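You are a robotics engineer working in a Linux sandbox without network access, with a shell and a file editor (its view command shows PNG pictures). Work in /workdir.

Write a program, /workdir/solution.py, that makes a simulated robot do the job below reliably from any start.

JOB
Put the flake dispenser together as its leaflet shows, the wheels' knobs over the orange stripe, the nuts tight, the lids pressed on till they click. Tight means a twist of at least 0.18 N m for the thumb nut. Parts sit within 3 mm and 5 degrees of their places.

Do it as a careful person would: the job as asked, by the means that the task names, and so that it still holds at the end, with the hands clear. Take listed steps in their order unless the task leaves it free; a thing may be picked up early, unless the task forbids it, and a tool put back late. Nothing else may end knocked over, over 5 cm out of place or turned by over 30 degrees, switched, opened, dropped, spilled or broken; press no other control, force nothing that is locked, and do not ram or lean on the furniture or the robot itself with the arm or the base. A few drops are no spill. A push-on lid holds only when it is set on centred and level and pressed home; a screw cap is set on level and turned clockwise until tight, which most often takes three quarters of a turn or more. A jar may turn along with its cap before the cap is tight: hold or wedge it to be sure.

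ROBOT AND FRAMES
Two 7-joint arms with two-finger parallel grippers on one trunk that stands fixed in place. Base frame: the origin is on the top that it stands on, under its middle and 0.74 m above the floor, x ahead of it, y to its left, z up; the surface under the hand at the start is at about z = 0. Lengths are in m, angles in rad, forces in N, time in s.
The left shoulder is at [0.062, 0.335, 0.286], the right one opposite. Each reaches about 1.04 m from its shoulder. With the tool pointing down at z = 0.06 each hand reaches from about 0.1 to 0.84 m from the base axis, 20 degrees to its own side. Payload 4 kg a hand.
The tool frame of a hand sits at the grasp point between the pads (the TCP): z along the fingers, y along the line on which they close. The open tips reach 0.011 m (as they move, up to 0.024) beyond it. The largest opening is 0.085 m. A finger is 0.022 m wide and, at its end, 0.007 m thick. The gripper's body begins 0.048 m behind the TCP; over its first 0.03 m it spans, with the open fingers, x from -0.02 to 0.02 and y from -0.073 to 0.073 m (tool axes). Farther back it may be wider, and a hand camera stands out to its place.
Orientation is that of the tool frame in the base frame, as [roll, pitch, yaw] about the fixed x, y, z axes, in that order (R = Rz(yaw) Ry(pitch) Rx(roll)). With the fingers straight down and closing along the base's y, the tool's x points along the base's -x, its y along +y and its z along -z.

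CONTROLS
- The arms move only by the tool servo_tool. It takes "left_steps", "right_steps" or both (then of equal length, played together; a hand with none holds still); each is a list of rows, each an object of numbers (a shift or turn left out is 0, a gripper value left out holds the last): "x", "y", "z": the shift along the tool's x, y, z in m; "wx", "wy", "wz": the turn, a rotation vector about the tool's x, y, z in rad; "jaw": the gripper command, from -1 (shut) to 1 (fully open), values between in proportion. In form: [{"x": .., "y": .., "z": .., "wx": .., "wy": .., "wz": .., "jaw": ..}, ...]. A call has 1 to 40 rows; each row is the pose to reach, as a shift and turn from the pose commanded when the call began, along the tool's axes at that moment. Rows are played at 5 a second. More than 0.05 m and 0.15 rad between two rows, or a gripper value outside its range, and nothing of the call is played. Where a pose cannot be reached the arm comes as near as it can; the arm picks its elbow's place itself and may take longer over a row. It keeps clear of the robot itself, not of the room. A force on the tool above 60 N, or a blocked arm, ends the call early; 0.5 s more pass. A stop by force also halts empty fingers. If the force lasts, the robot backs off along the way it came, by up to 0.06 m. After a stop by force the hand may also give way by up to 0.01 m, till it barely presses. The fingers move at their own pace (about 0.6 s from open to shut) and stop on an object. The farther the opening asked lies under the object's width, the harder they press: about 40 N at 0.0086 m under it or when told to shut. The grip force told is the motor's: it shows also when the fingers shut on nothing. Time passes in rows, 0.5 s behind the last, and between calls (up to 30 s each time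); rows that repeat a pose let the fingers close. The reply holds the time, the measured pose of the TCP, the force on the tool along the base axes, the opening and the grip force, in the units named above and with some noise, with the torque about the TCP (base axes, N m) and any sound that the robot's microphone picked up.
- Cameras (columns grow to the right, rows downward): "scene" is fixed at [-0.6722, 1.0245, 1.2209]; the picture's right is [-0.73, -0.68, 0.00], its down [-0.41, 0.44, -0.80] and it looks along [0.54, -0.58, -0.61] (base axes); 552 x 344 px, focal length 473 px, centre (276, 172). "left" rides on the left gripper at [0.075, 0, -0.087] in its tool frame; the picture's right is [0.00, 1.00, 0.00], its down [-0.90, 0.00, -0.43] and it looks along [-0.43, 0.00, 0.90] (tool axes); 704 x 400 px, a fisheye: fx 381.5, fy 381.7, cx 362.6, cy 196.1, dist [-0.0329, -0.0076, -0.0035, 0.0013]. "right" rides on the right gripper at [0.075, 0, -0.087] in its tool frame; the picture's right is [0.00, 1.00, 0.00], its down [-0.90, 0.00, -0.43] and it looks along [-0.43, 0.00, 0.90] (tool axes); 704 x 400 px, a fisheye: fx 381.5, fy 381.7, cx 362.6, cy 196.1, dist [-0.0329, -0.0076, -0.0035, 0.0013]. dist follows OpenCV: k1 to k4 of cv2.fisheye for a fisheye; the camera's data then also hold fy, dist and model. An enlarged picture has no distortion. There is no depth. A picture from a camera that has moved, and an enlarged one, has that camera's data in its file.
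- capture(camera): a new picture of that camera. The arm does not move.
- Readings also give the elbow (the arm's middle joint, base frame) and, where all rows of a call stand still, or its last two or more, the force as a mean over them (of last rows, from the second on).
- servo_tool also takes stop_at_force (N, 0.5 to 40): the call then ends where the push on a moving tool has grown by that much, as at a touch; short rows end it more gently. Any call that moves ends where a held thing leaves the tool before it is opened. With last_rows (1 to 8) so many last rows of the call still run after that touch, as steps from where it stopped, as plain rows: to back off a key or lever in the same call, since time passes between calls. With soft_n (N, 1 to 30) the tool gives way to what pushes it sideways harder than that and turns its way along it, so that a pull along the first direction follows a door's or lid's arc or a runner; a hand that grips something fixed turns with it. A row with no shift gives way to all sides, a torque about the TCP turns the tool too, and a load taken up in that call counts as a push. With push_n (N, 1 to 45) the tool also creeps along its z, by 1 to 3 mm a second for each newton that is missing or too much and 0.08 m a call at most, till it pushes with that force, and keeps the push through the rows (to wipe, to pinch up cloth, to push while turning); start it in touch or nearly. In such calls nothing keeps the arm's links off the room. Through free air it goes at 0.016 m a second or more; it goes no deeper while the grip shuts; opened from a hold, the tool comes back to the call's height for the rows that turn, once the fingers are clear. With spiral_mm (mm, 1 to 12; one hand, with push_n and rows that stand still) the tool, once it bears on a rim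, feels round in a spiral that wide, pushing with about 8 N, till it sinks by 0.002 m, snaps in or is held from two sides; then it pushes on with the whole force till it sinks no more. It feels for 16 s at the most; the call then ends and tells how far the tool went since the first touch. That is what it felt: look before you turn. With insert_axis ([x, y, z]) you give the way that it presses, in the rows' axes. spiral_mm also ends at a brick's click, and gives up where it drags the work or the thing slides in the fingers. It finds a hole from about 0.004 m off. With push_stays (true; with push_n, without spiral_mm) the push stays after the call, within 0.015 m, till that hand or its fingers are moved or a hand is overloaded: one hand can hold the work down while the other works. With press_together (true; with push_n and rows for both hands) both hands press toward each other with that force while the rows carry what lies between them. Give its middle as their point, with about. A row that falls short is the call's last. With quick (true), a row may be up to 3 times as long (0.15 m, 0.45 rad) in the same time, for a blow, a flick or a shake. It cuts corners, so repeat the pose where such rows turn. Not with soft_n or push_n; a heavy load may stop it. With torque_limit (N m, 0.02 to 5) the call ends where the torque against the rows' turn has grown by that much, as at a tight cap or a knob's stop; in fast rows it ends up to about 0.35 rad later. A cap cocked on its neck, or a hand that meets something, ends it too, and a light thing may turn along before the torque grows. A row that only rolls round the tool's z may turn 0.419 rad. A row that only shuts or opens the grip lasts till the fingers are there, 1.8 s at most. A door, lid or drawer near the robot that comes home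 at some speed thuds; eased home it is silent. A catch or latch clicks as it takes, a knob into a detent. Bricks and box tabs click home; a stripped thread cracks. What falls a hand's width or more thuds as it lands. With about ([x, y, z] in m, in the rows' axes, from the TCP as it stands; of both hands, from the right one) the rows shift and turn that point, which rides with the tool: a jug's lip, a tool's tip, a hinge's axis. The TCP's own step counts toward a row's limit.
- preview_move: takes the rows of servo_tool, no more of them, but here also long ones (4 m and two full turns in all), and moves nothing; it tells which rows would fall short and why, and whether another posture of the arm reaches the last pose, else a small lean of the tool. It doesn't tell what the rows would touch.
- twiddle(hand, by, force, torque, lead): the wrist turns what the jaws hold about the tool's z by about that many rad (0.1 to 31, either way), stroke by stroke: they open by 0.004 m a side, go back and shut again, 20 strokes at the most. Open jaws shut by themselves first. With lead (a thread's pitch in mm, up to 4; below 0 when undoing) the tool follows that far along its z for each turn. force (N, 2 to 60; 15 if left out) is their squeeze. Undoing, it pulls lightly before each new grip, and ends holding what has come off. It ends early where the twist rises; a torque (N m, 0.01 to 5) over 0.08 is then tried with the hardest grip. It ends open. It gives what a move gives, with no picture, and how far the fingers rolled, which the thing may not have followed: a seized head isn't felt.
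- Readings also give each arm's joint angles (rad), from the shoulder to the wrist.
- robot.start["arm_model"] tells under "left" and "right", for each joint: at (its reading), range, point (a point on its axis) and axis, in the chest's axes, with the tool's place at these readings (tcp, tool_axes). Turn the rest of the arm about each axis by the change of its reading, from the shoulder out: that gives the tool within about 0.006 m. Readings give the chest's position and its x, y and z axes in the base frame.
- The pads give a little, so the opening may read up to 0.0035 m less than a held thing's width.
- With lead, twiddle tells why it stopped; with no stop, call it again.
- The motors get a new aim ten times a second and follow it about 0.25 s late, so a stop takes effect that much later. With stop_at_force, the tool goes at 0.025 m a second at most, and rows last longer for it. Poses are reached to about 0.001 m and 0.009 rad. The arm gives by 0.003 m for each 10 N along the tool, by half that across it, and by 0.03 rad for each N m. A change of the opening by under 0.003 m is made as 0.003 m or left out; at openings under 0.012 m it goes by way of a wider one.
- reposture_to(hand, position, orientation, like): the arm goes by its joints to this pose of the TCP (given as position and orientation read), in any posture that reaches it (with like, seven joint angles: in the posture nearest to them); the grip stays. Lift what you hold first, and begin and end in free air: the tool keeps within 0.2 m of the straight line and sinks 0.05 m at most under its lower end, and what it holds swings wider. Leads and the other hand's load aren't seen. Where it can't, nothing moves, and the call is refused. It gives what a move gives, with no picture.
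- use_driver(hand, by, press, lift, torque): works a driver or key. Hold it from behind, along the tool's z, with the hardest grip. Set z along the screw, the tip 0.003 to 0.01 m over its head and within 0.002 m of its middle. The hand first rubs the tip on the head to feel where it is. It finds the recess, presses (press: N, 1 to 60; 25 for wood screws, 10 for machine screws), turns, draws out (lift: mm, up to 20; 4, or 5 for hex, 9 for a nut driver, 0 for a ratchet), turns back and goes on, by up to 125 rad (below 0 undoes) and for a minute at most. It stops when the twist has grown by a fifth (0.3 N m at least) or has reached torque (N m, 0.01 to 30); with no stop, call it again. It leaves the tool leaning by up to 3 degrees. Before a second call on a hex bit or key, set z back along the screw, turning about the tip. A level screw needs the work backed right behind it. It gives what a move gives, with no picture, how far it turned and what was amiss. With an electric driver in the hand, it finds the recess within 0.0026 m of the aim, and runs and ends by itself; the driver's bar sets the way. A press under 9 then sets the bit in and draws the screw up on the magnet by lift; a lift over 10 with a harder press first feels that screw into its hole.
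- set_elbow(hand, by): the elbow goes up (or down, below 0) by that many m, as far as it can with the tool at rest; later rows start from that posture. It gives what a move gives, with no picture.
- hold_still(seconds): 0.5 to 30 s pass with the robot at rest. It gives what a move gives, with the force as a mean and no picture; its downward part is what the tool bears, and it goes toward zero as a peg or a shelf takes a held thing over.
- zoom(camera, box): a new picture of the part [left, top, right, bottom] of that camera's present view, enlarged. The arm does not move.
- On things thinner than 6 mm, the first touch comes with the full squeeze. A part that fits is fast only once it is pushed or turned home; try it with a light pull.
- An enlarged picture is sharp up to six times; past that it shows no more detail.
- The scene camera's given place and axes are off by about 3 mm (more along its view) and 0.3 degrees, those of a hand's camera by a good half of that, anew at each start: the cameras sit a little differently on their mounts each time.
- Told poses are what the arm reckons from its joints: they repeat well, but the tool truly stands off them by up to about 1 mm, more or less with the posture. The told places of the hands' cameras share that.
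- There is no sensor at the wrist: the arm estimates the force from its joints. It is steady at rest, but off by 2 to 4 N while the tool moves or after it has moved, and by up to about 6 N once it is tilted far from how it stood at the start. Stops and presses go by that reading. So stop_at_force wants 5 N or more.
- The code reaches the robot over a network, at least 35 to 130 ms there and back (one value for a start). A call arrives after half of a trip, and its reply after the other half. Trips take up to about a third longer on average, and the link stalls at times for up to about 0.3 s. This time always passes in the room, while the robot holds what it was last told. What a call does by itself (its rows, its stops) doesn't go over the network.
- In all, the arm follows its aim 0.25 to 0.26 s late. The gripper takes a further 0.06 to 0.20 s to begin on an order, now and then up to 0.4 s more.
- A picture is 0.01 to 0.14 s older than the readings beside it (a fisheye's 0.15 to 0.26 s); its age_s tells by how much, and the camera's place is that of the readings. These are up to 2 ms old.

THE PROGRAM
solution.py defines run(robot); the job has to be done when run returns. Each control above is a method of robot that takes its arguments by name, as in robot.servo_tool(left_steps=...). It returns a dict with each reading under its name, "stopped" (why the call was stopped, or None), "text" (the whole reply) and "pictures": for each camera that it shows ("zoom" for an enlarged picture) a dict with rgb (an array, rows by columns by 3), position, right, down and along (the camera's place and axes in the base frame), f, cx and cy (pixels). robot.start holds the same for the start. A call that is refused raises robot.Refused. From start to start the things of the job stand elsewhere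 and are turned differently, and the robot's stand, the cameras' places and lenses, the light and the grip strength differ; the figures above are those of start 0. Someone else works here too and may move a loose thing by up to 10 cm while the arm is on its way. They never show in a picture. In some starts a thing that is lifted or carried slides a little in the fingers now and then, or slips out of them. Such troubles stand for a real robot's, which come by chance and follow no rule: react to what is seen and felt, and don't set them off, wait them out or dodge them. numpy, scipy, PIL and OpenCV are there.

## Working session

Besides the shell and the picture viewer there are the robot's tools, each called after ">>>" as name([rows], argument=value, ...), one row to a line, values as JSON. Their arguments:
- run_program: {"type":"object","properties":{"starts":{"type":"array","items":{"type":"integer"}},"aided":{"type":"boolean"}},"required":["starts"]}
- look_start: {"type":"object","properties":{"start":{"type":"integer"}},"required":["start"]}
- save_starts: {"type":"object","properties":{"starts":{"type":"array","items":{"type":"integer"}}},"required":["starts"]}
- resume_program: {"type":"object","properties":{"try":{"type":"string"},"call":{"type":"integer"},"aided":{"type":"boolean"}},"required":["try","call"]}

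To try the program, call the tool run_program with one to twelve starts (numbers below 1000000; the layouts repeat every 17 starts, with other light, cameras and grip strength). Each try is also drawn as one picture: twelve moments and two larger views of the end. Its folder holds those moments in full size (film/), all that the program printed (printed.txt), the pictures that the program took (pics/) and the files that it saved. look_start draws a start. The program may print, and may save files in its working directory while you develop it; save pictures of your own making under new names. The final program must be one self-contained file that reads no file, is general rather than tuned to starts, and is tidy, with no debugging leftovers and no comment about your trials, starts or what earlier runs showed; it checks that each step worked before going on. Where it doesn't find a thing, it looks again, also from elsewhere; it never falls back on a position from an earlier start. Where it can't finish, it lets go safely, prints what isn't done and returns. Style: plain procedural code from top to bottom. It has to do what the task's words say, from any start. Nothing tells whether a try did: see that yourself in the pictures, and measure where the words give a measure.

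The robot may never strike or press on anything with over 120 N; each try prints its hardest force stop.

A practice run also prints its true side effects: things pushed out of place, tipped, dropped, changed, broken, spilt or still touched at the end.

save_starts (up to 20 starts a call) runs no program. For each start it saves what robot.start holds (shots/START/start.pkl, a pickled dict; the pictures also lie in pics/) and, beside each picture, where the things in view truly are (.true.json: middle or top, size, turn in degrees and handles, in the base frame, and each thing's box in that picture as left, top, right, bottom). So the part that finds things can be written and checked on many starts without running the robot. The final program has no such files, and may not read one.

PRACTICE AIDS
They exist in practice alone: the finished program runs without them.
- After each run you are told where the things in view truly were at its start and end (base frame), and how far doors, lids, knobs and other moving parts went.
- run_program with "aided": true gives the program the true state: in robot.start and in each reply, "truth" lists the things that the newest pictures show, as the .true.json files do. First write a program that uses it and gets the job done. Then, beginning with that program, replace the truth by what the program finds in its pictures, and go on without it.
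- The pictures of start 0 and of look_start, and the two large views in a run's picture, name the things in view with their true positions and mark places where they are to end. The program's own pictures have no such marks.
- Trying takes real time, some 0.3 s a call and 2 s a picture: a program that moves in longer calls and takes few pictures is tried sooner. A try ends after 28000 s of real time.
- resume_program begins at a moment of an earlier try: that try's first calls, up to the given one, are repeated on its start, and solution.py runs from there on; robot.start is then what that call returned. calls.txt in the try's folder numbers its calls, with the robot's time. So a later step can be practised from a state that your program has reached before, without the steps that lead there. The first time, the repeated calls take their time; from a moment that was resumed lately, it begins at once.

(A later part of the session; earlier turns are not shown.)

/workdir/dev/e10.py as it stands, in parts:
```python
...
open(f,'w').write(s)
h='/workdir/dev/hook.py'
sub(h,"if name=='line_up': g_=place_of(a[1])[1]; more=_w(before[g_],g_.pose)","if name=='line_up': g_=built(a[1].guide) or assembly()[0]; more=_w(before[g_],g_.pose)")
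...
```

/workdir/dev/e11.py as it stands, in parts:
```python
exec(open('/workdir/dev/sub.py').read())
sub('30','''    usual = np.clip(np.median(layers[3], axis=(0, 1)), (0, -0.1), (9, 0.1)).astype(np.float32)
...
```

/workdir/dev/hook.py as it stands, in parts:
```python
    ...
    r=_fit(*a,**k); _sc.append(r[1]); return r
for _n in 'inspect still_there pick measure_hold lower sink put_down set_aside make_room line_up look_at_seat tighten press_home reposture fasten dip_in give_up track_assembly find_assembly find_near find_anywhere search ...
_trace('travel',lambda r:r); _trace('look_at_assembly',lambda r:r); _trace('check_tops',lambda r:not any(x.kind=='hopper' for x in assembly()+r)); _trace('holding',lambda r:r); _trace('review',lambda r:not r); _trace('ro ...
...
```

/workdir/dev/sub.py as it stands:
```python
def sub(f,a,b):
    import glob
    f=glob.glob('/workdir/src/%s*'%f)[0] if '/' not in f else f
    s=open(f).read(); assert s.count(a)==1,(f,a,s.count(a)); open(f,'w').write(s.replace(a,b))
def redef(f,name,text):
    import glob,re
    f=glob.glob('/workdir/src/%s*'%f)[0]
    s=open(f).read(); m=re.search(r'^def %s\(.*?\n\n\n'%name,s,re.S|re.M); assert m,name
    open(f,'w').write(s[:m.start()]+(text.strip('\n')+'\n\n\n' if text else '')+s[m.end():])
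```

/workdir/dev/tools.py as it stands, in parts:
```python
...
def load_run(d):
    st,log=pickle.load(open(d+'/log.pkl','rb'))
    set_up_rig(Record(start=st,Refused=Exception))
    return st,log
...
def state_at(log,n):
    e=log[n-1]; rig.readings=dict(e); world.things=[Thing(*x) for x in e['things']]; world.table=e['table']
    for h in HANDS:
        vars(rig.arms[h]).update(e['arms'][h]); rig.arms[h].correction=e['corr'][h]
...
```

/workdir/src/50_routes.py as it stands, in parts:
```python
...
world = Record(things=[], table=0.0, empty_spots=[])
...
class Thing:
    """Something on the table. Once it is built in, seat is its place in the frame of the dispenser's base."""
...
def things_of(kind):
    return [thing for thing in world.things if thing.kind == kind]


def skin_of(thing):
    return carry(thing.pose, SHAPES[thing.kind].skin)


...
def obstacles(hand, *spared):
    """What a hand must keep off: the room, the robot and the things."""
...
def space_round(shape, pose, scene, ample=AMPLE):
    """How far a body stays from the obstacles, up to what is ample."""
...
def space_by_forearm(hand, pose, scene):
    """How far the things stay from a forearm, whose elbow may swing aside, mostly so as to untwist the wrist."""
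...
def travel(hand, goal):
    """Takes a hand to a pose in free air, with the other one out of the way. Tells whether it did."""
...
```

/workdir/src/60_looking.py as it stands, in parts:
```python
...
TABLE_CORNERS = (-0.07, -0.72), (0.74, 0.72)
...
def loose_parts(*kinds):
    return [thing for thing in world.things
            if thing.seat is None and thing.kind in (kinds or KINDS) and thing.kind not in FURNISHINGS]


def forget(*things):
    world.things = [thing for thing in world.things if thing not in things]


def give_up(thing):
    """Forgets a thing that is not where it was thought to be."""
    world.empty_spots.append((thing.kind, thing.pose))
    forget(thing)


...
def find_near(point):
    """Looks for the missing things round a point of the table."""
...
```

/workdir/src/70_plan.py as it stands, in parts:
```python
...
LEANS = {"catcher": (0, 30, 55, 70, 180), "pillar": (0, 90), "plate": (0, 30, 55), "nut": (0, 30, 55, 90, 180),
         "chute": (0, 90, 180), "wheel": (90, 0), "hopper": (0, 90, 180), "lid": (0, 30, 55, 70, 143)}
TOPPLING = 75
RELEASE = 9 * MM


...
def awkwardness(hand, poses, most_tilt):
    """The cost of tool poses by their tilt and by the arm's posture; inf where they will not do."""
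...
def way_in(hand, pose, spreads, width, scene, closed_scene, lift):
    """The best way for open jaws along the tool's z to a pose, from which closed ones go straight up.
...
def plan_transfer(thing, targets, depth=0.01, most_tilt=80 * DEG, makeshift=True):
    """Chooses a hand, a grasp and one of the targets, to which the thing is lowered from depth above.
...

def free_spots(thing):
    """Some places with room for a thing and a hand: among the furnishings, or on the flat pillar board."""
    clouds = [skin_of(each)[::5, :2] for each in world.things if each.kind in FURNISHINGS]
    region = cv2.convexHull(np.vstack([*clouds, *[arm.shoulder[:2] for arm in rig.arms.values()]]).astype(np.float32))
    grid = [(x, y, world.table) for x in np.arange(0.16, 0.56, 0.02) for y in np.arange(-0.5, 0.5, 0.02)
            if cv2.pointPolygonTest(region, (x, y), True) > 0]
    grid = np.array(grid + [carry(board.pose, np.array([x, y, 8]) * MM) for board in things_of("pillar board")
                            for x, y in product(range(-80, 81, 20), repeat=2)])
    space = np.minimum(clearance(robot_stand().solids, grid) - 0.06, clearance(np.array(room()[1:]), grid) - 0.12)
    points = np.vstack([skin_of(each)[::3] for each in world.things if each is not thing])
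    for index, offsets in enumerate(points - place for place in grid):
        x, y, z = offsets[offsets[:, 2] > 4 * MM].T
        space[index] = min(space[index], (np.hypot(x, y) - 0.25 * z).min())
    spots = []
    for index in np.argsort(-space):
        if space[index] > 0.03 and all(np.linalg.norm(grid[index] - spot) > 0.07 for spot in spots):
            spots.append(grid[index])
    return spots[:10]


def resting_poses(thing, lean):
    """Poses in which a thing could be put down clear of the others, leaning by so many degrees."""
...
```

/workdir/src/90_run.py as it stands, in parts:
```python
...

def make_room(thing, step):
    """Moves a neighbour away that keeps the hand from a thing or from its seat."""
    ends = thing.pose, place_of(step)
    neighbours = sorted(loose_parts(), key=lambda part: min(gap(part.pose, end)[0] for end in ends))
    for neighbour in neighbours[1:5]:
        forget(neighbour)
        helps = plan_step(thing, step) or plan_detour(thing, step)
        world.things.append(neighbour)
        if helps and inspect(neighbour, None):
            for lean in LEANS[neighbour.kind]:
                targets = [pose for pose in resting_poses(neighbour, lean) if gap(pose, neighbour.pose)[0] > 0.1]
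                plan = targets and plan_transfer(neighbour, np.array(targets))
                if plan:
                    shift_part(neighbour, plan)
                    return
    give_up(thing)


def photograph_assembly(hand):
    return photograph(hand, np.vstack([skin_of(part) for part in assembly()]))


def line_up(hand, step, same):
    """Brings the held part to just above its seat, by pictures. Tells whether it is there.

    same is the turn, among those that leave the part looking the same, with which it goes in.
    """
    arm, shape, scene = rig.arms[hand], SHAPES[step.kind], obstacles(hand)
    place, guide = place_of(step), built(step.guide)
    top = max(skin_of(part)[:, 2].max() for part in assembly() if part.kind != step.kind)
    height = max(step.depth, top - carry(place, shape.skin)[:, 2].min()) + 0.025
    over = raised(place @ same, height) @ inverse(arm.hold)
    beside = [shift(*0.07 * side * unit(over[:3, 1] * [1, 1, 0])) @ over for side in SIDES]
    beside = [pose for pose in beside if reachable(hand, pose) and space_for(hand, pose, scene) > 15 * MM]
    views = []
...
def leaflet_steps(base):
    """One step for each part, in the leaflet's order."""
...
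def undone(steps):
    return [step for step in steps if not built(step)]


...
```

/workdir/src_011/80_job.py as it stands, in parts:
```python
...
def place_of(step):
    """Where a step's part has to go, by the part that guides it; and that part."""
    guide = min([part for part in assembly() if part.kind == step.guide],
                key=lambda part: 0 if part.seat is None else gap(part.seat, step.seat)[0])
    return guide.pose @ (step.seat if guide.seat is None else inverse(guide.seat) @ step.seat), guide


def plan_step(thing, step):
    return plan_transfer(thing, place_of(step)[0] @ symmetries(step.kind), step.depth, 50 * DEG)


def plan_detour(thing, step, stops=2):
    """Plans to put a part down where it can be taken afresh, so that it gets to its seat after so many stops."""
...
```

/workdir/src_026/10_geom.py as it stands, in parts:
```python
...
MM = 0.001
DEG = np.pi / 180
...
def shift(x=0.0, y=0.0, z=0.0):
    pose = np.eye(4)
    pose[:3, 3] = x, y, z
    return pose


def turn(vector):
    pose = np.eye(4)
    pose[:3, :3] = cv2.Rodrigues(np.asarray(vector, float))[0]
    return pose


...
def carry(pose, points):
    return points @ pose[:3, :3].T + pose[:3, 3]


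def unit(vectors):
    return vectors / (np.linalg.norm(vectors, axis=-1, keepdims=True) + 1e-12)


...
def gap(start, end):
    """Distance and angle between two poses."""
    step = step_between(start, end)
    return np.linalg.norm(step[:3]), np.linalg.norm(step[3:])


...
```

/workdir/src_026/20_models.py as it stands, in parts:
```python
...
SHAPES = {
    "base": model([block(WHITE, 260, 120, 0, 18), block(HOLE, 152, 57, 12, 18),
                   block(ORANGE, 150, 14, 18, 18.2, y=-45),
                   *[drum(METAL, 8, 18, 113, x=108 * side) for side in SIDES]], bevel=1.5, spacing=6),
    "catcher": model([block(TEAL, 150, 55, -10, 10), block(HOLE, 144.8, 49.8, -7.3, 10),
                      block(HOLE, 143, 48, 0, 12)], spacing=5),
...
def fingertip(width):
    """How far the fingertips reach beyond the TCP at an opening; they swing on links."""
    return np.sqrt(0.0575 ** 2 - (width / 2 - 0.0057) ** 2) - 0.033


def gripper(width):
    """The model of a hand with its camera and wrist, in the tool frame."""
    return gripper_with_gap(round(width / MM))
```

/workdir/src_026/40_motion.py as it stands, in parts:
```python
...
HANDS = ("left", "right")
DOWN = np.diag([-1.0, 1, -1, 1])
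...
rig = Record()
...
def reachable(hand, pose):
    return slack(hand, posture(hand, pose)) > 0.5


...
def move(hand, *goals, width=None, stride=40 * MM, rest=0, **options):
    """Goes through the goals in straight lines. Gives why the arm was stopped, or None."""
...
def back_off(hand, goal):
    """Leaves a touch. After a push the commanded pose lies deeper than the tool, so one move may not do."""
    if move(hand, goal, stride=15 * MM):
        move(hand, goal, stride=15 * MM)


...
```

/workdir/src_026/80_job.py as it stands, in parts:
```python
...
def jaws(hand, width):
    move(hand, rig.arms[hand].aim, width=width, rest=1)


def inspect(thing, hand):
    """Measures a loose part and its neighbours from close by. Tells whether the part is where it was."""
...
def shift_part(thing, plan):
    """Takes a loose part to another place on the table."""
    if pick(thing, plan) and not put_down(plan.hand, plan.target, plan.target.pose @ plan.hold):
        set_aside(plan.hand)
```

```bash
cd /workdir && python3 - <<'E'
exec(open('dev/sub.py').read())
sub('70','''def free_spots(thing):''','''def plan_shove(thing, offset):
    """Chooses a hand and the way to put its shut fingers behind a thing, to shove it by an offset; or gives None."""
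    shape, skin, along = SHAPES[thing.kind], skin_of(thing), unit(offset)
    stages = [shift(*share * offset) for share in (0.15, 0.3, 0.5, 0.75, 1)]
    tips = carry(thing.pose, shape.middle) * [1, 1, 0] + Z * (skin[:, 2].min() + 7 * MM)
    tips += along * (((skin - tips) @ along).min() - RUN_UP)
    poses = np.array([shift(*tips) @ turn(Z * yaw * DEG) @ turn(lean * DEG) @ DOWN @ shift(z=-fingertip(0))
                      for yaw in range(0, 360, 30) for lean in np.outer((0, -20, 20, -40, 40), Y)])
    for hand in sorted(HANDS, key=lambda hand: -rig.arms[hand].side * tips[1]):
        scene, rest, costs = obstacles(hand), obstacles(hand, thing), awkwardness(hand, poses, 1)
        if min(space_round(shape, stage @ thing.pose, rest) for stage in stages) < -5 * MM:
            return None
        for pose in poses[np.argsort(costs)[:np.isfinite(costs).sum()]]:
            way, ends = way_in(hand, pose, [MM], 0, scene, scene, 0), shift(*RUN_UP * along) @ stages @ pose
            if np.isfinite(way.cost) and all(reachable(hand, end) and space_round(gripper(0), end, rest) > 3 * MM
                                             and space_by_forearm(hand, end, rest) > 3 * MM for end in ends):
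                return Record(hand=hand, way=way, end=ends[-1])
    return None


def free_spots(thing):''')
sub('70','RELEASE = 9 * MM\n','RELEASE, RUN_UP = 9 * MM, 16 * MM\n')
s=open('src/80_job.py').read().rstrip('\n')+'''


def shove(thing, plan):
    """Pushes a loose part along the table with shut fingers, and looks where it has got to."""
    jaws(plan.hand, 0)
    if travel(plan.hand, plan.way.start):
        move(plan.hand, plan.way.pose, plan.end, stop_at_force=10)
        back_off(plan.hand, rig.arms[plan.hand].aim @ shift(z=-plan.way.back))
    forget(thing)
    find_near(plan.end[:3, 3])


'''
open('src/80_job.py','w').write(s)
redef('90','make_room','''
def make_room(thing, step):
    """Moves a neighbour away that keeps the hand from a thing or from its seat. Tells whether there was one."""
    ends = thing.pose, place_of(step)
    neighbours = sorted(loose_parts(), key=lambda part: min(gap(part.pose, end)[0] for end in ends))
    for neighbour in neighbours[1:5]:
        forget(neighbour)
        helps = plan_step(thing, step) or plan_detour(thing, step)
        world.things.append(neighbour)
        if helps and inspect(neighbour, None):
            for lean in LEANS[neighbour.kind]:
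                targets = [pose for pose in resting_poses(neighbour, lean) if gap(pose, neighbour.pose)[0] > 0.1]
                plan = targets and plan_transfer(neighbour, np.array(targets))
                if plan:
                    shift_part(neighbour, plan)
                    return True
    return False


def dislodge(thing, step):
    """Shoves a part that cannot be gripped to where it can, but never toward the table's edge."""
    pose = thing.pose
    inward = unit(np.r_[np.mean(TABLE_CORNERS, 0) - pose[:2, 3], 0])
    for distance, heading in product((0.06, 0.11), sorted(range(-105, 106, 15), key=abs)):
        offset = carry(turn(Z * heading * DEG), distance * inward)
        plan = plan_shove(thing, offset)
        thing.pose = shift(*offset) @ pose
        helps = plan and (plan_step(thing, step) or plan_detour(thing, step))
        thing.pose = pose
        if helps:
            shove(thing, plan)
            return
    give_up(thing)
''')
sub('90','''        else:
            make_room(thing, step)
''','''        elif not make_room(thing, step):
            dislodge(thing, step)
''')
s=open('dev/hook.py').read().replace("set_aside make_room","set_aside make_room dislodge shove"); open('dev/hook.py','w').write(s)
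E
cat > /tmp/t.py <<'E'
exec(open('dev/pre.py').read())
shove=lambda th,p:print('  shove',p.hand,((p.end-p.way.pose)[:2,3]*1000).round(),p.end[:3,2].round(2),end=' '); give_up=lambda th:print('  NONE',end=' ')
d='runs/026_start270'; st,log=load_run(d); state_at(log,541)
step=undone(leaflet_steps(things_of('base')[0]))[0]
for x,y,yaw in [(24,-59,17),(66,0,90)]:
    th=Thing('wheel',shift(x*MM,y*MM,world.table+.0175)@turn(Z*yaw*DEG)@turn(Y*np.pi/2)); world.things.append(th); t=time.time()
    dislodge(th,step); forget(th); print(x,y,yaw,round(time.time()-t))
for c in '1:33 2:2 2:79 2:182 2:213 1:81 2:123 2:143 2:42 2:83'.split():
    d,n,kind,T=pickle.load(open('drops%s.pkl'%c[0],'rb'))[int(c[2:])]; st,log=load_run(d); state_at(log,n)
    for a in rig.arms.values(): a.held=None; a.mishaps=[]
    step=undone(leaflet_steps(things_of('base')[0]))[0]; th=Thing(kind,T); world.things.append(th); t=time.time(); dislodge(th,step); print(c,kind,round(time.time()-t),flush=True)
E
python3 /tmp/t.py
```

```text
  NONE 24 -59 17 2
  NONE 66 0 90 2
  NONE 1:33 catcher 123
  shove right [ 75. -13.] [-0.   -0.34 -0.94] 2:2 catcher 1
  NONE 2:79 chute 14
  NONE 2:182 chute 15
  shove left [51. 57.] [ 0.34 -0.   -0.94] 2:213 chute 11
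  NONE 1:81 chute 11
  shove right [-30.  70.] [ 0.  0. -1.] 2:123 lid 14
  NONE 2:143 nut 13
  shove left [-36. -67.] [ 0.  0. -1.] 2:42 plate 8
  NONE 2:83 wheel 2
```

```bash
cd /workdir && cat > /tmp/t3.py <<'E'
exec(open('dev/pre.py').read())
d='runs/026_start270'; st,log=load_run(d); state_at(log,541)
th=Thing('wheel',shift(24*MM,-59*MM,world.table+.0175)@turn(Z*17*DEG)@turn(Y*np.pi/2)); world.things.append(th)
_w=way_in; N=[0,0]
def way_in(*a):
    r=_w(*a); N[0]+=1; N[1]+=int(np.isfinite(r.cost)); return r
for h in range(-90,60,15):
    off=carry(turn(Z*h*DEG),.06*X); rest=obstacles('right',th); N[:]=0,0
    print(h,[round(1000*space_round(SHAPES['wheel'],shift(*s*off)@th.pose,rest)) for s in (0,.15,.3,.5,1)],bool(plan_shove(th,off)),N)
E
python3 /tmp/t3.py; sed -n '/^def surface_points/,/^def model/p' src/10_geom.py | head -30
```

```text
-90 [-4, 0, 0, 0, 0] False [56, 0]
-75 [-4, 0, 0, 0, 0] False [54, 0]
-60 [-4, 0, 0, 0, 0] False [55, 0]
-45 [-4, 0, 0, 0, 0] False [55, 0]
-30 [-4, 0, 0, 0, 0] False [52, 0]
-15 [-4, 0, 0, 0, 0] False [52, 0]
0 [-4, -1, 0, 0, 0] False [42, 1]
15 [-4, -4, -2, -1, 0] False [41, 1]
30 [-4, -6, -7, -9, -8] False [0, 0]
45 [-4, -8, -12, -16, -23] False [0, 0]
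def surface_points(solids, spacing):
    """Points all over the outside of a body, for collision tests."""
    clouds = []
    for solid in solids[solids[:, 7] != HOLE]:
        lines = [np.linspace(-1, 1, int(np.ceil(2 * half / spacing)) + 1) for half in solid[3:6]]
        grid = np.stack(np.meshgrid(*lines), -1).reshape(-1, 3)
        grid = grid[np.abs(grid).max(1) == 1]
        if solid[6]:
            grid[:, :2] = unit(grid[:, :2]) * np.abs(grid[:, :2]).max(1, keepdims=True)
        clouds.append(solid[:3] + grid * solid[3:6])
    points = np.vstack(clouds)
    return points[np.abs(clearance(solids, points)) < 0.6 * MM]


def model(solids, bevel=0.5, spacing=3):
```

```bash
cd /workdir && wc -l src/*.py && diff -r src_026 src | head -400
```

```text
   178 src/10_geom.py
   128 src/20_models.py
   204 src/30_vision.py
   253 src/35_search.py
   185 src/40_motion.py
   181 src/50_routes.py
   278 src/60_looking.py
   188 src/70_plan.py
   179 src/80_job.py
   348 src/90_run.py
  2122 total
diff -r src_026/50_routes.py src/50_routes.py
25,26c25,27
<     """The arms' columns and the foot of the mast between them."""
<     solids = [block(BLACK, 200, 110, 0, 125, x=-20), drum(BLACK, 60, 0, 300, x=-10)]
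---
>     """The arms' columns and the mast that leans back between them."""
>     solids = [drum(WHITE, 100, -10, 55), block(BLACK, 200, 70, 50, 110, x=-20),
>               block(BLACK, 200, 50, 110, 180, x=-100), block(BLACK, 200, 50, 180, 400, x=-150)]
diff -r src_026/60_looking.py src/60_looking.py
7c7,9
< TABLE_CORNERS = (0.05, -0.68), (0.72, 0.68)
---
> TABLE_CORNERS = (-0.07, -0.72), (0.74, 0.72)
> # Places on the left, and likewise on the right, of which the survey shows little.
> NOOKS = [(0.04, 0.16), (0.08, 0.55), (0.6, 0.55), (0.6, 0.25)]
216,217c218,219
< def find_anywhere():
<     """Looks over the whole table again."""
---
> def find_anywhere(kind):
>     """Looks over the whole table again, and then into its nooks, till a loose part of this kind is found."""
220c222,228
<     search(views, TABLE_CORNERS, KINDS, (-MM, 24 * MM), thorough=True)
---
>     search(views, TABLE_CORNERS, KINDS, (-MM, 24 * MM), thorough=True, least=SURE)
>     for side, (x, y) in product(SIDES, NOOKS):
>         if not loose_parts(kind):
>             find_near(np.array([x, side * y]))
>     if not loose_parts(kind):
>         find_near(assembly()[0].pose[:3, 3])
>         search(views, TABLE_CORNERS, [kind], (-MM, 24 * MM), thorough=True)
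diff -r src_026/70_plan.py src/70_plan.py
21c21
<     "wheel": [(0, 0, 18, 35, Y), (0, 0, -7, 35, Y)],
---
>     "wheel": [(0, 0, 18, 35, Y), (0, 0, -7, 35, Y), (0, 0, 39.5, 8, Y)],
32c32
< RELEASE = 9 * MM
---
> RELEASE, RUN_UP = 9 * MM, 16 * MM
124a125,144
>     return None
> 
> 
> def plan_shove(thing, offset):
>     """Chooses a hand and the way to put its shut fingers behind a thing, to shove it by an offset; or gives None."""
>     shape, skin, along = SHAPES[thing.kind], skin_of(thing), unit(offset)
>     stages = [shift(*share * offset) for share in (0.15, 0.3, 0.5, 0.75, 1)]
>     tips = carry(thing.pose, shape.middle) * [1, 1, 0] + Z * (skin[:, 2].min() + 7 * MM)
>     tips += along * (((skin - tips) @ along).min() - RUN_UP)
>     poses = np.array([shift(*tips) @ turn(Z * yaw * DEG) @ turn(lean * DEG) @ DOWN @ shift(z=-fingertip(0))
>                       for yaw in range(0, 360, 30) for lean in np.outer((0, -20, 20, -40, 40), Y)])
>     for hand in sorted(HANDS, key=lambda hand: -rig.arms[hand].side * tips[1]):
>         scene, rest, costs = obstacles(hand), obstacles(hand, thing), awkwardness(hand, poses, 1)
>         if min(space_round(shape, stage @ thing.pose, rest) for stage in stages) < -5 * MM:
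>             return None
>         for pose in poses[np.argsort(costs)[:np.isfinite(costs).sum()]]:
>             way, ends = way_in(hand, pose, [MM], 0, scene, scene, 0), shift(*RUN_UP * along) @ stages @ pose
>             if np.isfinite(way.cost) and all(reachable(hand, end) and space_round(gripper(0), end, rest) > 3 * MM
>                                              and space_by_forearm(hand, end, rest) > 3 * MM for end in ends):
>                 return Record(hand=hand, way=way, end=ends[-1])
diff -r src_026/80_job.py src/80_job.py
169a170,179
> def shove(thing, plan):
>     """Pushes a loose part along the table with shut fingers, and looks where it has got to."""
>     jaws(plan.hand, 0)
>     if travel(plan.hand, plan.way.start):
>         move(plan.hand, plan.way.pose, plan.end, stop_at_force=10)
>         back_off(plan.hand, rig.arms[plan.hand].aim @ shift(z=-plan.way.back))
>     forget(thing)
>     find_near(plan.end[:3, 3])
> 
> 
diff -r src_026/90_run.py src/90_run.py
60c60
<     """Moves a neighbour away that keeps the hand from a thing or from its seat."""
---
>     """Moves a neighbour away that keeps the hand from a thing or from its seat. Tells whether there was one."""
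73c73,89
<                     return
---
>                     return True
>     return False
> 
> 
> def dislodge(thing, step):
>     """Shoves a part that cannot be gripped to where it can, but never toward the table's edge."""
>     pose = thing.pose
>     inward = unit(np.r_[np.mean(TABLE_CORNERS, 0) - pose[:2, 3], 0])
>     for distance, heading in product((0.06, 0.11), sorted(range(-105, 106, 15), key=abs)):
>         offset = carry(turn(Z * heading * DEG), distance * inward)
>         plan = plan_shove(thing, offset)
>         thing.pose = shift(*offset) @ pose
>         helps = plan and (plan_step(thing, step) or plan_detour(thing, step))
>         thing.pose = pose
>         if helps:
>             shove(thing, plan)
>             return
275,276c291,292
<         else:
<             make_room(thing, step)
---
>         elif not make_room(thing, step):
>             dislodge(thing, step)
288c304
<         find_anywhere()
---
>         find_anywhere(step.kind)
```

```bash
cd /workdir && cat src/90_run.py
```

```text
# ---------------------------------------------------------------- the job

# The leaflet's steps: the part, the part that guides it, its place in the base's frame (where x is
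# not zero, there is one on either side) and how far above that it first meets the dispenser, in mm.
# A nut's place is at the top of its thread.
STEPS = [("catcher", None, (0, 0, 22), 6), ("pillar", None, (108, 0, 53), 96),
         ("plate", None, (0, 0, 92), 26), ("nut", None, (108, 0, 111.5), 11),
         ("chute", "plate", (45, 0, 113), 18), ("wheel", "chute", (45, -6, 118), 48),
         ("hopper", "chute", (45, 0, 186), 9), ("lid", "hopper", (45, 0, 240.5), 7)]
# Half the length, half the width and the underside, in mm, of the shallow parts that go in corner first.
PLUGS = {"catcher": (75, 27.5, -10), "lid": (26, 26, -14)}
THREAD_PITCH, THREAD_LENGTH, TIGHT = 1.25, 7.5 * MM, 0.3
MOST_TRIES = 12


def built(step):
    """The part that a step has built in, or None."""
    return step and next((thing for thing in world.things if np.array_equal(thing.seat, step.seat)), None)


def place_of(step):
    """Where a step's part has to go, by the part that guides it or else by the base."""
    guide = built(step.guide)
    return (guide.pose @ inverse(guide.seat) if guide else assembly()[0].pose) @ step.seat


def in_place(kind, pose, place):
    """Whether a part is down in its seat; a nut, whether it is anywhere on its thread."""
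    aside, above = np.linalg.norm((pose - place)[:2, 3]), (pose - place)[2, 3]
    if kind == "nut":
        return aside < 6 * MM and -THREAD_LENGTH - 4 * MM < above < 4 * MM
    turns = [step_between(place @ same, pose)[3:6 if KINDS[kind].folds else 5] for same in symmetries(kind)]
    return aside < 4 * MM and abs(above) < 1.8 * MM and np.linalg.norm(turns, axis=1).min() < 4 * DEG


def plan_step(thing, step):
    return plan_transfer(thing, place_of(step) @ symmetries(step.kind), step.depth, 50 * DEG, makeshift=False)


def plan_detour(thing, step, leans=None):
    """Plans to put a part down where it can be taken afresh, for its seat or for a stop where it leans less."""
    leans = LEANS[thing.kind] if leans is None else leans
    for rank, lean in enumerate(leans):
        targets = resting_poses(thing, lean)
        for _ in range(8):
            plan = len(targets) and plan_transfer(thing, targets)
            if not plan:
                break
            pose, stop = thing.pose, plan.target.pose @ plan.hold
            thing.pose = at_rest(thing.kind, stop)
            onward = plan_step(thing, step) or lean > TOPPLING and plan_detour(thing, step, leans[:rank])
            misses = np.array([gap(target, stop) for target in targets])
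            targets, thing.pose = targets[(misses > (0.01, np.inf if rank else 0.6)).any(1)], pose
            if onward:
                return plan
    return None


def make_room(thing, step):
    """Moves a neighbour away that keeps the hand from a thing or from its seat. Tells whether there was one."""
    ends = thing.pose, place_of(step)
    neighbours = sorted(loose_parts(), key=lambda part: min(gap(part.pose, end)[0] for end in ends))
    for neighbour in neighbours[1:5]:
        forget(neighbour)
        helps = plan_step(thing, step) or plan_detour(thing, step)
        world.things.append(neighbour)
        if helps and inspect(neighbour, None):
            for lean in LEANS[neighbour.kind]:
                targets = [pose for pose in resting_poses(neighbour, lean) if gap(pose, neighbour.pose)[0] > 0.1]
                plan = targets and plan_transfer(neighbour, np.array(targets))
                if plan:
                    shift_part(neighbour, plan)
                    return True
    return False


def dislodge(thing, step):
    """Shoves a part that cannot be gripped to where it can, but never toward the table's edge."""
    pose = thing.pose
    inward = unit(np.r_[np.mean(TABLE_CORNERS, 0) - pose[:2, 3], 0])
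    for distance, heading in product((0.06, 0.11), sorted(range(-105, 106, 15), key=abs)):
        offset = carry(turn(Z * heading * DEG), distance * inward)
        plan = plan_shove(thing, offset)
        thing.pose = shift(*offset) @ pose
        helps = plan and (plan_step(thing, step) or plan_detour(thing, step))
        thing.pose = pose
        if helps:
            shove(thing, plan)
            return
    give_up(thing)


def photograph_assembly(hand):
    return photograph(hand, np.vstack([skin_of(part) for part in assembly()]))


def line_up(hand, step, same):
    """Brings the held part to just above its seat, by pictures. Tells whether it is there.

    same is the turn, among those that leave the part looking the same, with which it goes in.
    """
    arm, shape, scene = rig.arms[hand], SHAPES[step.kind], obstacles(hand)
    place, guide = place_of(step), built(step.guide)
    top = max(skin_of(part)[:, 2].max() for part in assembly() if part.kind != step.kind)
    height = max(step.depth, top - carry(place, shape.skin)[:, 2].min()) + 0.025
    over = raised(place @ same, height) @ inverse(arm.hold)
    beside = [shift(*0.07 * side * unit(over[:3, 1] * [1, 1, 0])) @ over for side in SIDES]
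    beside = [pose for pose in beside if reachable(hand, pose) and space_for(hand, pose, scene) > 15 * MM]
    views = []
    for pose in sorted(beside, key=lambda pose: gap(arm.aim, pose)[0])[:1] + [over]:
        arrived = travel(hand, pose)
        if not holding(hand):
            return False
        views += [photograph_assembly(hand)] if arrived else []
    if not arrived:
        return False
    measure_hold(hand, views[-1])
    if not track_assembly(views):
        find_assembly()
        return False
    place = place_of(step) @ same
    if space_round(gripper(arm.width), place @ inverse(arm.hold), obstacles(hand)) < -MM:
        return False
    if move(hand, *[raised(place, rise) @ inverse(arm.hold) for rise in (height, step.depth + 0.014)],
            stop_at_force=10):
        return False
    view = photograph(hand, np.vstack([carry(pose, shape.skin) for pose in (place, arm.aim @ arm.hold)]))
    track_assembly([*views, view])
    if guide:
        guide.pose = match(guide.kind, guide.pose, [*views, view], freedom([1, 1, 0.02], [0.01, 0.01, 1]), 3 * MM,
                           screens_near(place[:3, 3], guide))[0]
    measure_hold(hand, view)
    return not move(hand, raised(place_of(step) @ same, step.depth + 6 * MM) @ inverse(arm.hold), stop_at_force=10)


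def dip_in(hand, step, place):
    """Dips one corner of the held part into its seat, slides it against the walls there and levels it.

    Tells whether nothing was in the way.
    """
    arm, scene, ways = rig.arms[hand], obstacles(hand), []
    half_x, half_y, underside = np.array(PLUGS[step.kind]) * MM
    for x, y in product(SIDES, SIDES):
        corner = shift(x * half_x, y * half_y, underside)
        slope = 2.5 * MM * np.array([-y / half_y, x / half_x, 0])
        ways.append([place @ shift(x * out * MM, y * out * MM, step.depth + rise * MM)
                     @ corner @ turn(lean * slope) @ inverse(arm.hold @ corner)
                     for out, rise, lean in ((-2.5, 5, 1), (-2.5, -3, 1), (1.5, -3, 1), (1.5, -3, 0), (0, -3, 0))])
    way = max(ways, key=lambda way: space_round(gripper(arm.width), way[2], scene) - (not reachable(hand, way[2])))
    return not any(move(hand, pose, stride=3 * MM, stop_at_force=10) for pose in way)


def sink(hand, step, place):
    """Lowers the held part into its seat, feeling for it where it meets a rim. Tells whether it got there."""
    arm, tolerance = rig.arms[hand], min(2.8 * MM, step.depth / 4)
    if step.kind not in PLUGS or dip_in(hand, step, place):
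        lower(hand, place)
        for spiral in [{}] if step.kind in PLUGS else [{}, {"spiral_mm": 4}]:
            if tolerance < too_high(hand, place) < step.depth + 5 * MM and not arm.slipped:
                move(hand, arm.aim, rest=6, push_n=10, insert_axis=(-arm.aim[2, :3]).tolist(), **spiral)
    if not holding(hand):
        return False
    view = photograph(hand, carry(arm.aim @ arm.hold, SHAPES[step.kind].skin))
    measure_hold(hand, view, screens_near(place[:3, 3]))
    level = gap(tool_pose(hand) @ arm.hold, place)[1] < 4.5 * DEG
    return rig.clicked or level and -3.2 * MM < too_high(hand, place) < tolerance


def insert(plan, step):
    """Puts the held part into its seat. Tells whether it went all the way."""
    hand, arm = plan.hand, rig.arms[plan.hand]
    same = inverse(place_of(step)) @ plan.target.pose @ plan.hold
    for _ in range(3):
        if holding(hand) and line_up(hand, step, same):
            place = place_of(step) @ same
            if sink(hand, step, place):
                return True
            if arm.held:
                back_off(hand, raised(arm.aim, step.depth + 0.02 - too_high(hand, place)))
    if holding(hand):
        arm.mishaps.append(plan.target.pose)
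    return False


def look_at_seat(hand, step, sunk=0.0):
    """Looks for the part that was just left in its seat, or so far below. Gives it, as yet a loose thing, or None."""
    views = look_at_assembly(hand, place_of(step)[:3, 3])
    place, part = raised(place_of(step), -sunk), None
    guesses = [(place, 1.5, 1, 3), (place, 8, 10, 8), (place @ turn(Z * 90 * DEG), 1.5, 1, 3)]
    right, *others = (match(step.kind, guess, views, freedom(*loose), reach * MM, screens_near(place[:3, 3]))
                      for guess, *loose, reach in guesses[:2 + (step.kind == "chute")])
    amiss = max(others, key=lambda found: found[1])
    pose, score = amiss if amiss[1] > right[1] + 0.03 else right
    if missing(step.kind) and score > SURE:
        part = Thing(step.kind, pose)
        world.things.append(part)
    check_tops(views)
    if missing(step.kind) and not part:
        find_near(place[:3, 3])
    return part


def stand_over(part, rise, width, roll):
    """Brings a hand, fingers down, to where their tips are by rise above a part's middle.

    The wrist's roll is chosen near the one given. Gives the hand, or None if neither gets there.
    """
    for _ in range(3):
        options = []
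        for hand in HANDS:
            scene = obstacles(hand)
            for yaw in np.arange(12) * 30 * DEG:
                pose = shift(*part.pose[:3, 3] + Z * (rise + fingertip(width))) @ turn(Z * yaw) @ DOWN
                if space_round(gripper(max(width, opening(hand))), pose, scene) > 8 * MM:
                    effort = gap(rig.arms[hand].aim, pose)[0] + abs(posture(hand, pose)[6] - roll)
                    options.append((awkwardness(hand, pose, 1) + effort, hand, pose))
        _, hand, pose = min(options, key=lambda option: option[0], default=(0, None, None))
        if hand and travel(hand, pose):
            before = part.pose
            if not track_assembly([photograph_assembly(hand)]):
                find_assembly()
            elif not move(hand, shift(*(part.pose - before)[:3, 3]) @ pose, width=width, rest=3):
                return hand
    return None


def tighten(nut, step):
    """Runs a nut that sits on its thread down till it is tight. Tells whether it is."""
    hand = stand_over(nut, 0.035, 42 * MM, -1.2)
    if not hand:
        return False
    arm = rig.arms[hand]
    above, roll, stopped = arm.aim, joints(hand)[6], None
    around = shift(*nut.pose[:3, 3] + Z * (fingertip(28 * MM) - 3.5 * MM) - above[:3, 3]) @ above
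    for rise in (0.018, 0):
        stopped = stopped or move(hand, raised(around, rise), stop_at_force=10)
    for _ in range(4):
        stopped = stopped or call("twiddle", hand=hand, by=20, force=20, torque=TIGHT, lead=THREAD_PITCH)["stopped"]
    arm.aim = tool_pose(hand)
    back_off(hand, raised(arm.aim, 0.07))
    move(hand, *[arm.aim @ turn(Z * share * (roll - joints(hand)[6])) for share in (0.5, 1)])
    forget(nut)
    seen = look_at_seat(hand, step, THREAD_LENGTH)
    home = raised(place_of(step), -THREAD_LENGTH)
    if seen and gap(seen.pose, home)[0] < 3 * MM and "torque asked" in (stopped or ""):
        seen.pose, seen.seat = home, step.seat
    return bool(built(step))


def press_home(lid):
    """Presses on a lid's knob with shut fingers, harder and harder, till it clicks. Tells whether it did."""
    hand = None if rig.clicked else stand_over(lid, 0.035, 0, 0)
    if hand:
        above = rig.arms[hand].aim
        knob = shift(*lid.pose[:3, 3] + Z * (fingertip(0) + 13 * MM) - above[:3, 3]) @ above
        if not move(hand, raised(knob, 8 * MM), stop_at_force=10):
            move(hand, raised(knob, -6 * MM), stop_at_force=6)
            for force in (15, 25, 35, 45):
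                if not rig.clicked and tool_pose(hand)[2, 3] > knob[2, 3] - 5 * MM:
                    move(hand, rig.arms[hand].aim, rest=7, push_n=force)
        back_off(hand, above)
    return rig.clicked


def fasten(thing, step):
    """Counts a part that sits in its place as built in, once it is fast."""
    place = place_of(step)
    thing.seat = step.seat
    if step.kind == "nut":
        thing.pose = raised(place, np.clip(thing.pose[2, 3] - place[2, 3], -THREAD_LENGTH, 0))
        fast = tighten(thing, step)
    else:
        thing.pose = place
        fast = step.kind != "lid" or press_home(thing)
    thing.seat, rig.clicked = step.seat if fast else None, False


def bring(step, candidates):
    """Takes the handiest of these parts to a step's seat, or at least one stage nearer to it."""
    options = [(plan_step(thing, step), thing) for thing in candidates]
    if not any(plan for plan, _ in options):
        options = [(plan_detour(thing, step), thing) for thing in candidates]
    plan, thing = min(options, key=lambda option: option[0].cost if option[0] else np.inf)
    if not inspect(thing, plan and plan.hand):
        return
    plan, rig.clicked = plan_step(thing, step), False
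    if not plan:
        detour = plan_detour(thing, step)
        if detour:
            shift_part(thing, detour)
        elif not make_room(thing, step):
            dislodge(thing, step)
    elif pick(thing, plan):
        if insert(plan, step):
            let_go(plan.hand, plan.target.back)
        elif holding(plan.hand):
            set_aside(plan.hand)
        look_at_seat(plan.hand, step)


def work_on(step):
    """Takes a step of the leaflet one stage further."""
    if not loose_parts(step.kind):
        find_anywhere(step.kind)
    at_seat = [thing for thing in loose_parts(step.kind) if gap(thing.pose, place_of(step))[0] < 0.04]
    if at_seat and (rig.clicked or in_place(step.kind, at_seat[0].pose, place_of(step))):
        fasten(at_seat[0], step)
    elif loose_parts(step.kind):
        bring(step, at_seat or loose_parts(step.kind))


def leaflet_steps(base):
    """One step for each part, in the leaflet's order."""
    steps = []
    for kind, guide_kind, (x, y, z), depth in STEPS:
        seats = [shift(side * x * MM, y * MM, z * MM) @ turn(-X * 90 * DEG * (kind == "wheel"))
                 for side in SIDES[:KINDS[kind].count]]
        for seat in sorted(seats, key=lambda seat: -(base.pose @ seat)[1, 3]):
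            guide = min([step for step in steps if step.kind == guide_kind],
                        key=lambda step: gap(step.seat, seat)[0], default=None)
            steps.append(Record(kind=kind, guide=guide, seat=seat, depth=depth * MM, tries=0))
    return steps


def undone(steps):
    return [step for step in steps if not built(step)]


def run(robot):
    set_up_rig(robot)
    for hand in HANDS:
        withdraw(hand)
        sort_out(hand)
    take_stock(survey())
    if missing("base"):
        take_stock(survey())
    if missing("base"):
        print("Nothing is done: the dispenser's base was not found.")
        return
    steps = leaflet_steps(things_of("base")[0])
    while undone(steps) and undone(steps)[0].tries < MOST_TRIES:
        step = undone(steps)[0]
        step.tries += 1
        work_on(step)
    for hand in HANDS:
        park(hand)
    if undone(steps):
        print("Not done:", ", ".join(step.kind for step in undone(steps)))
```

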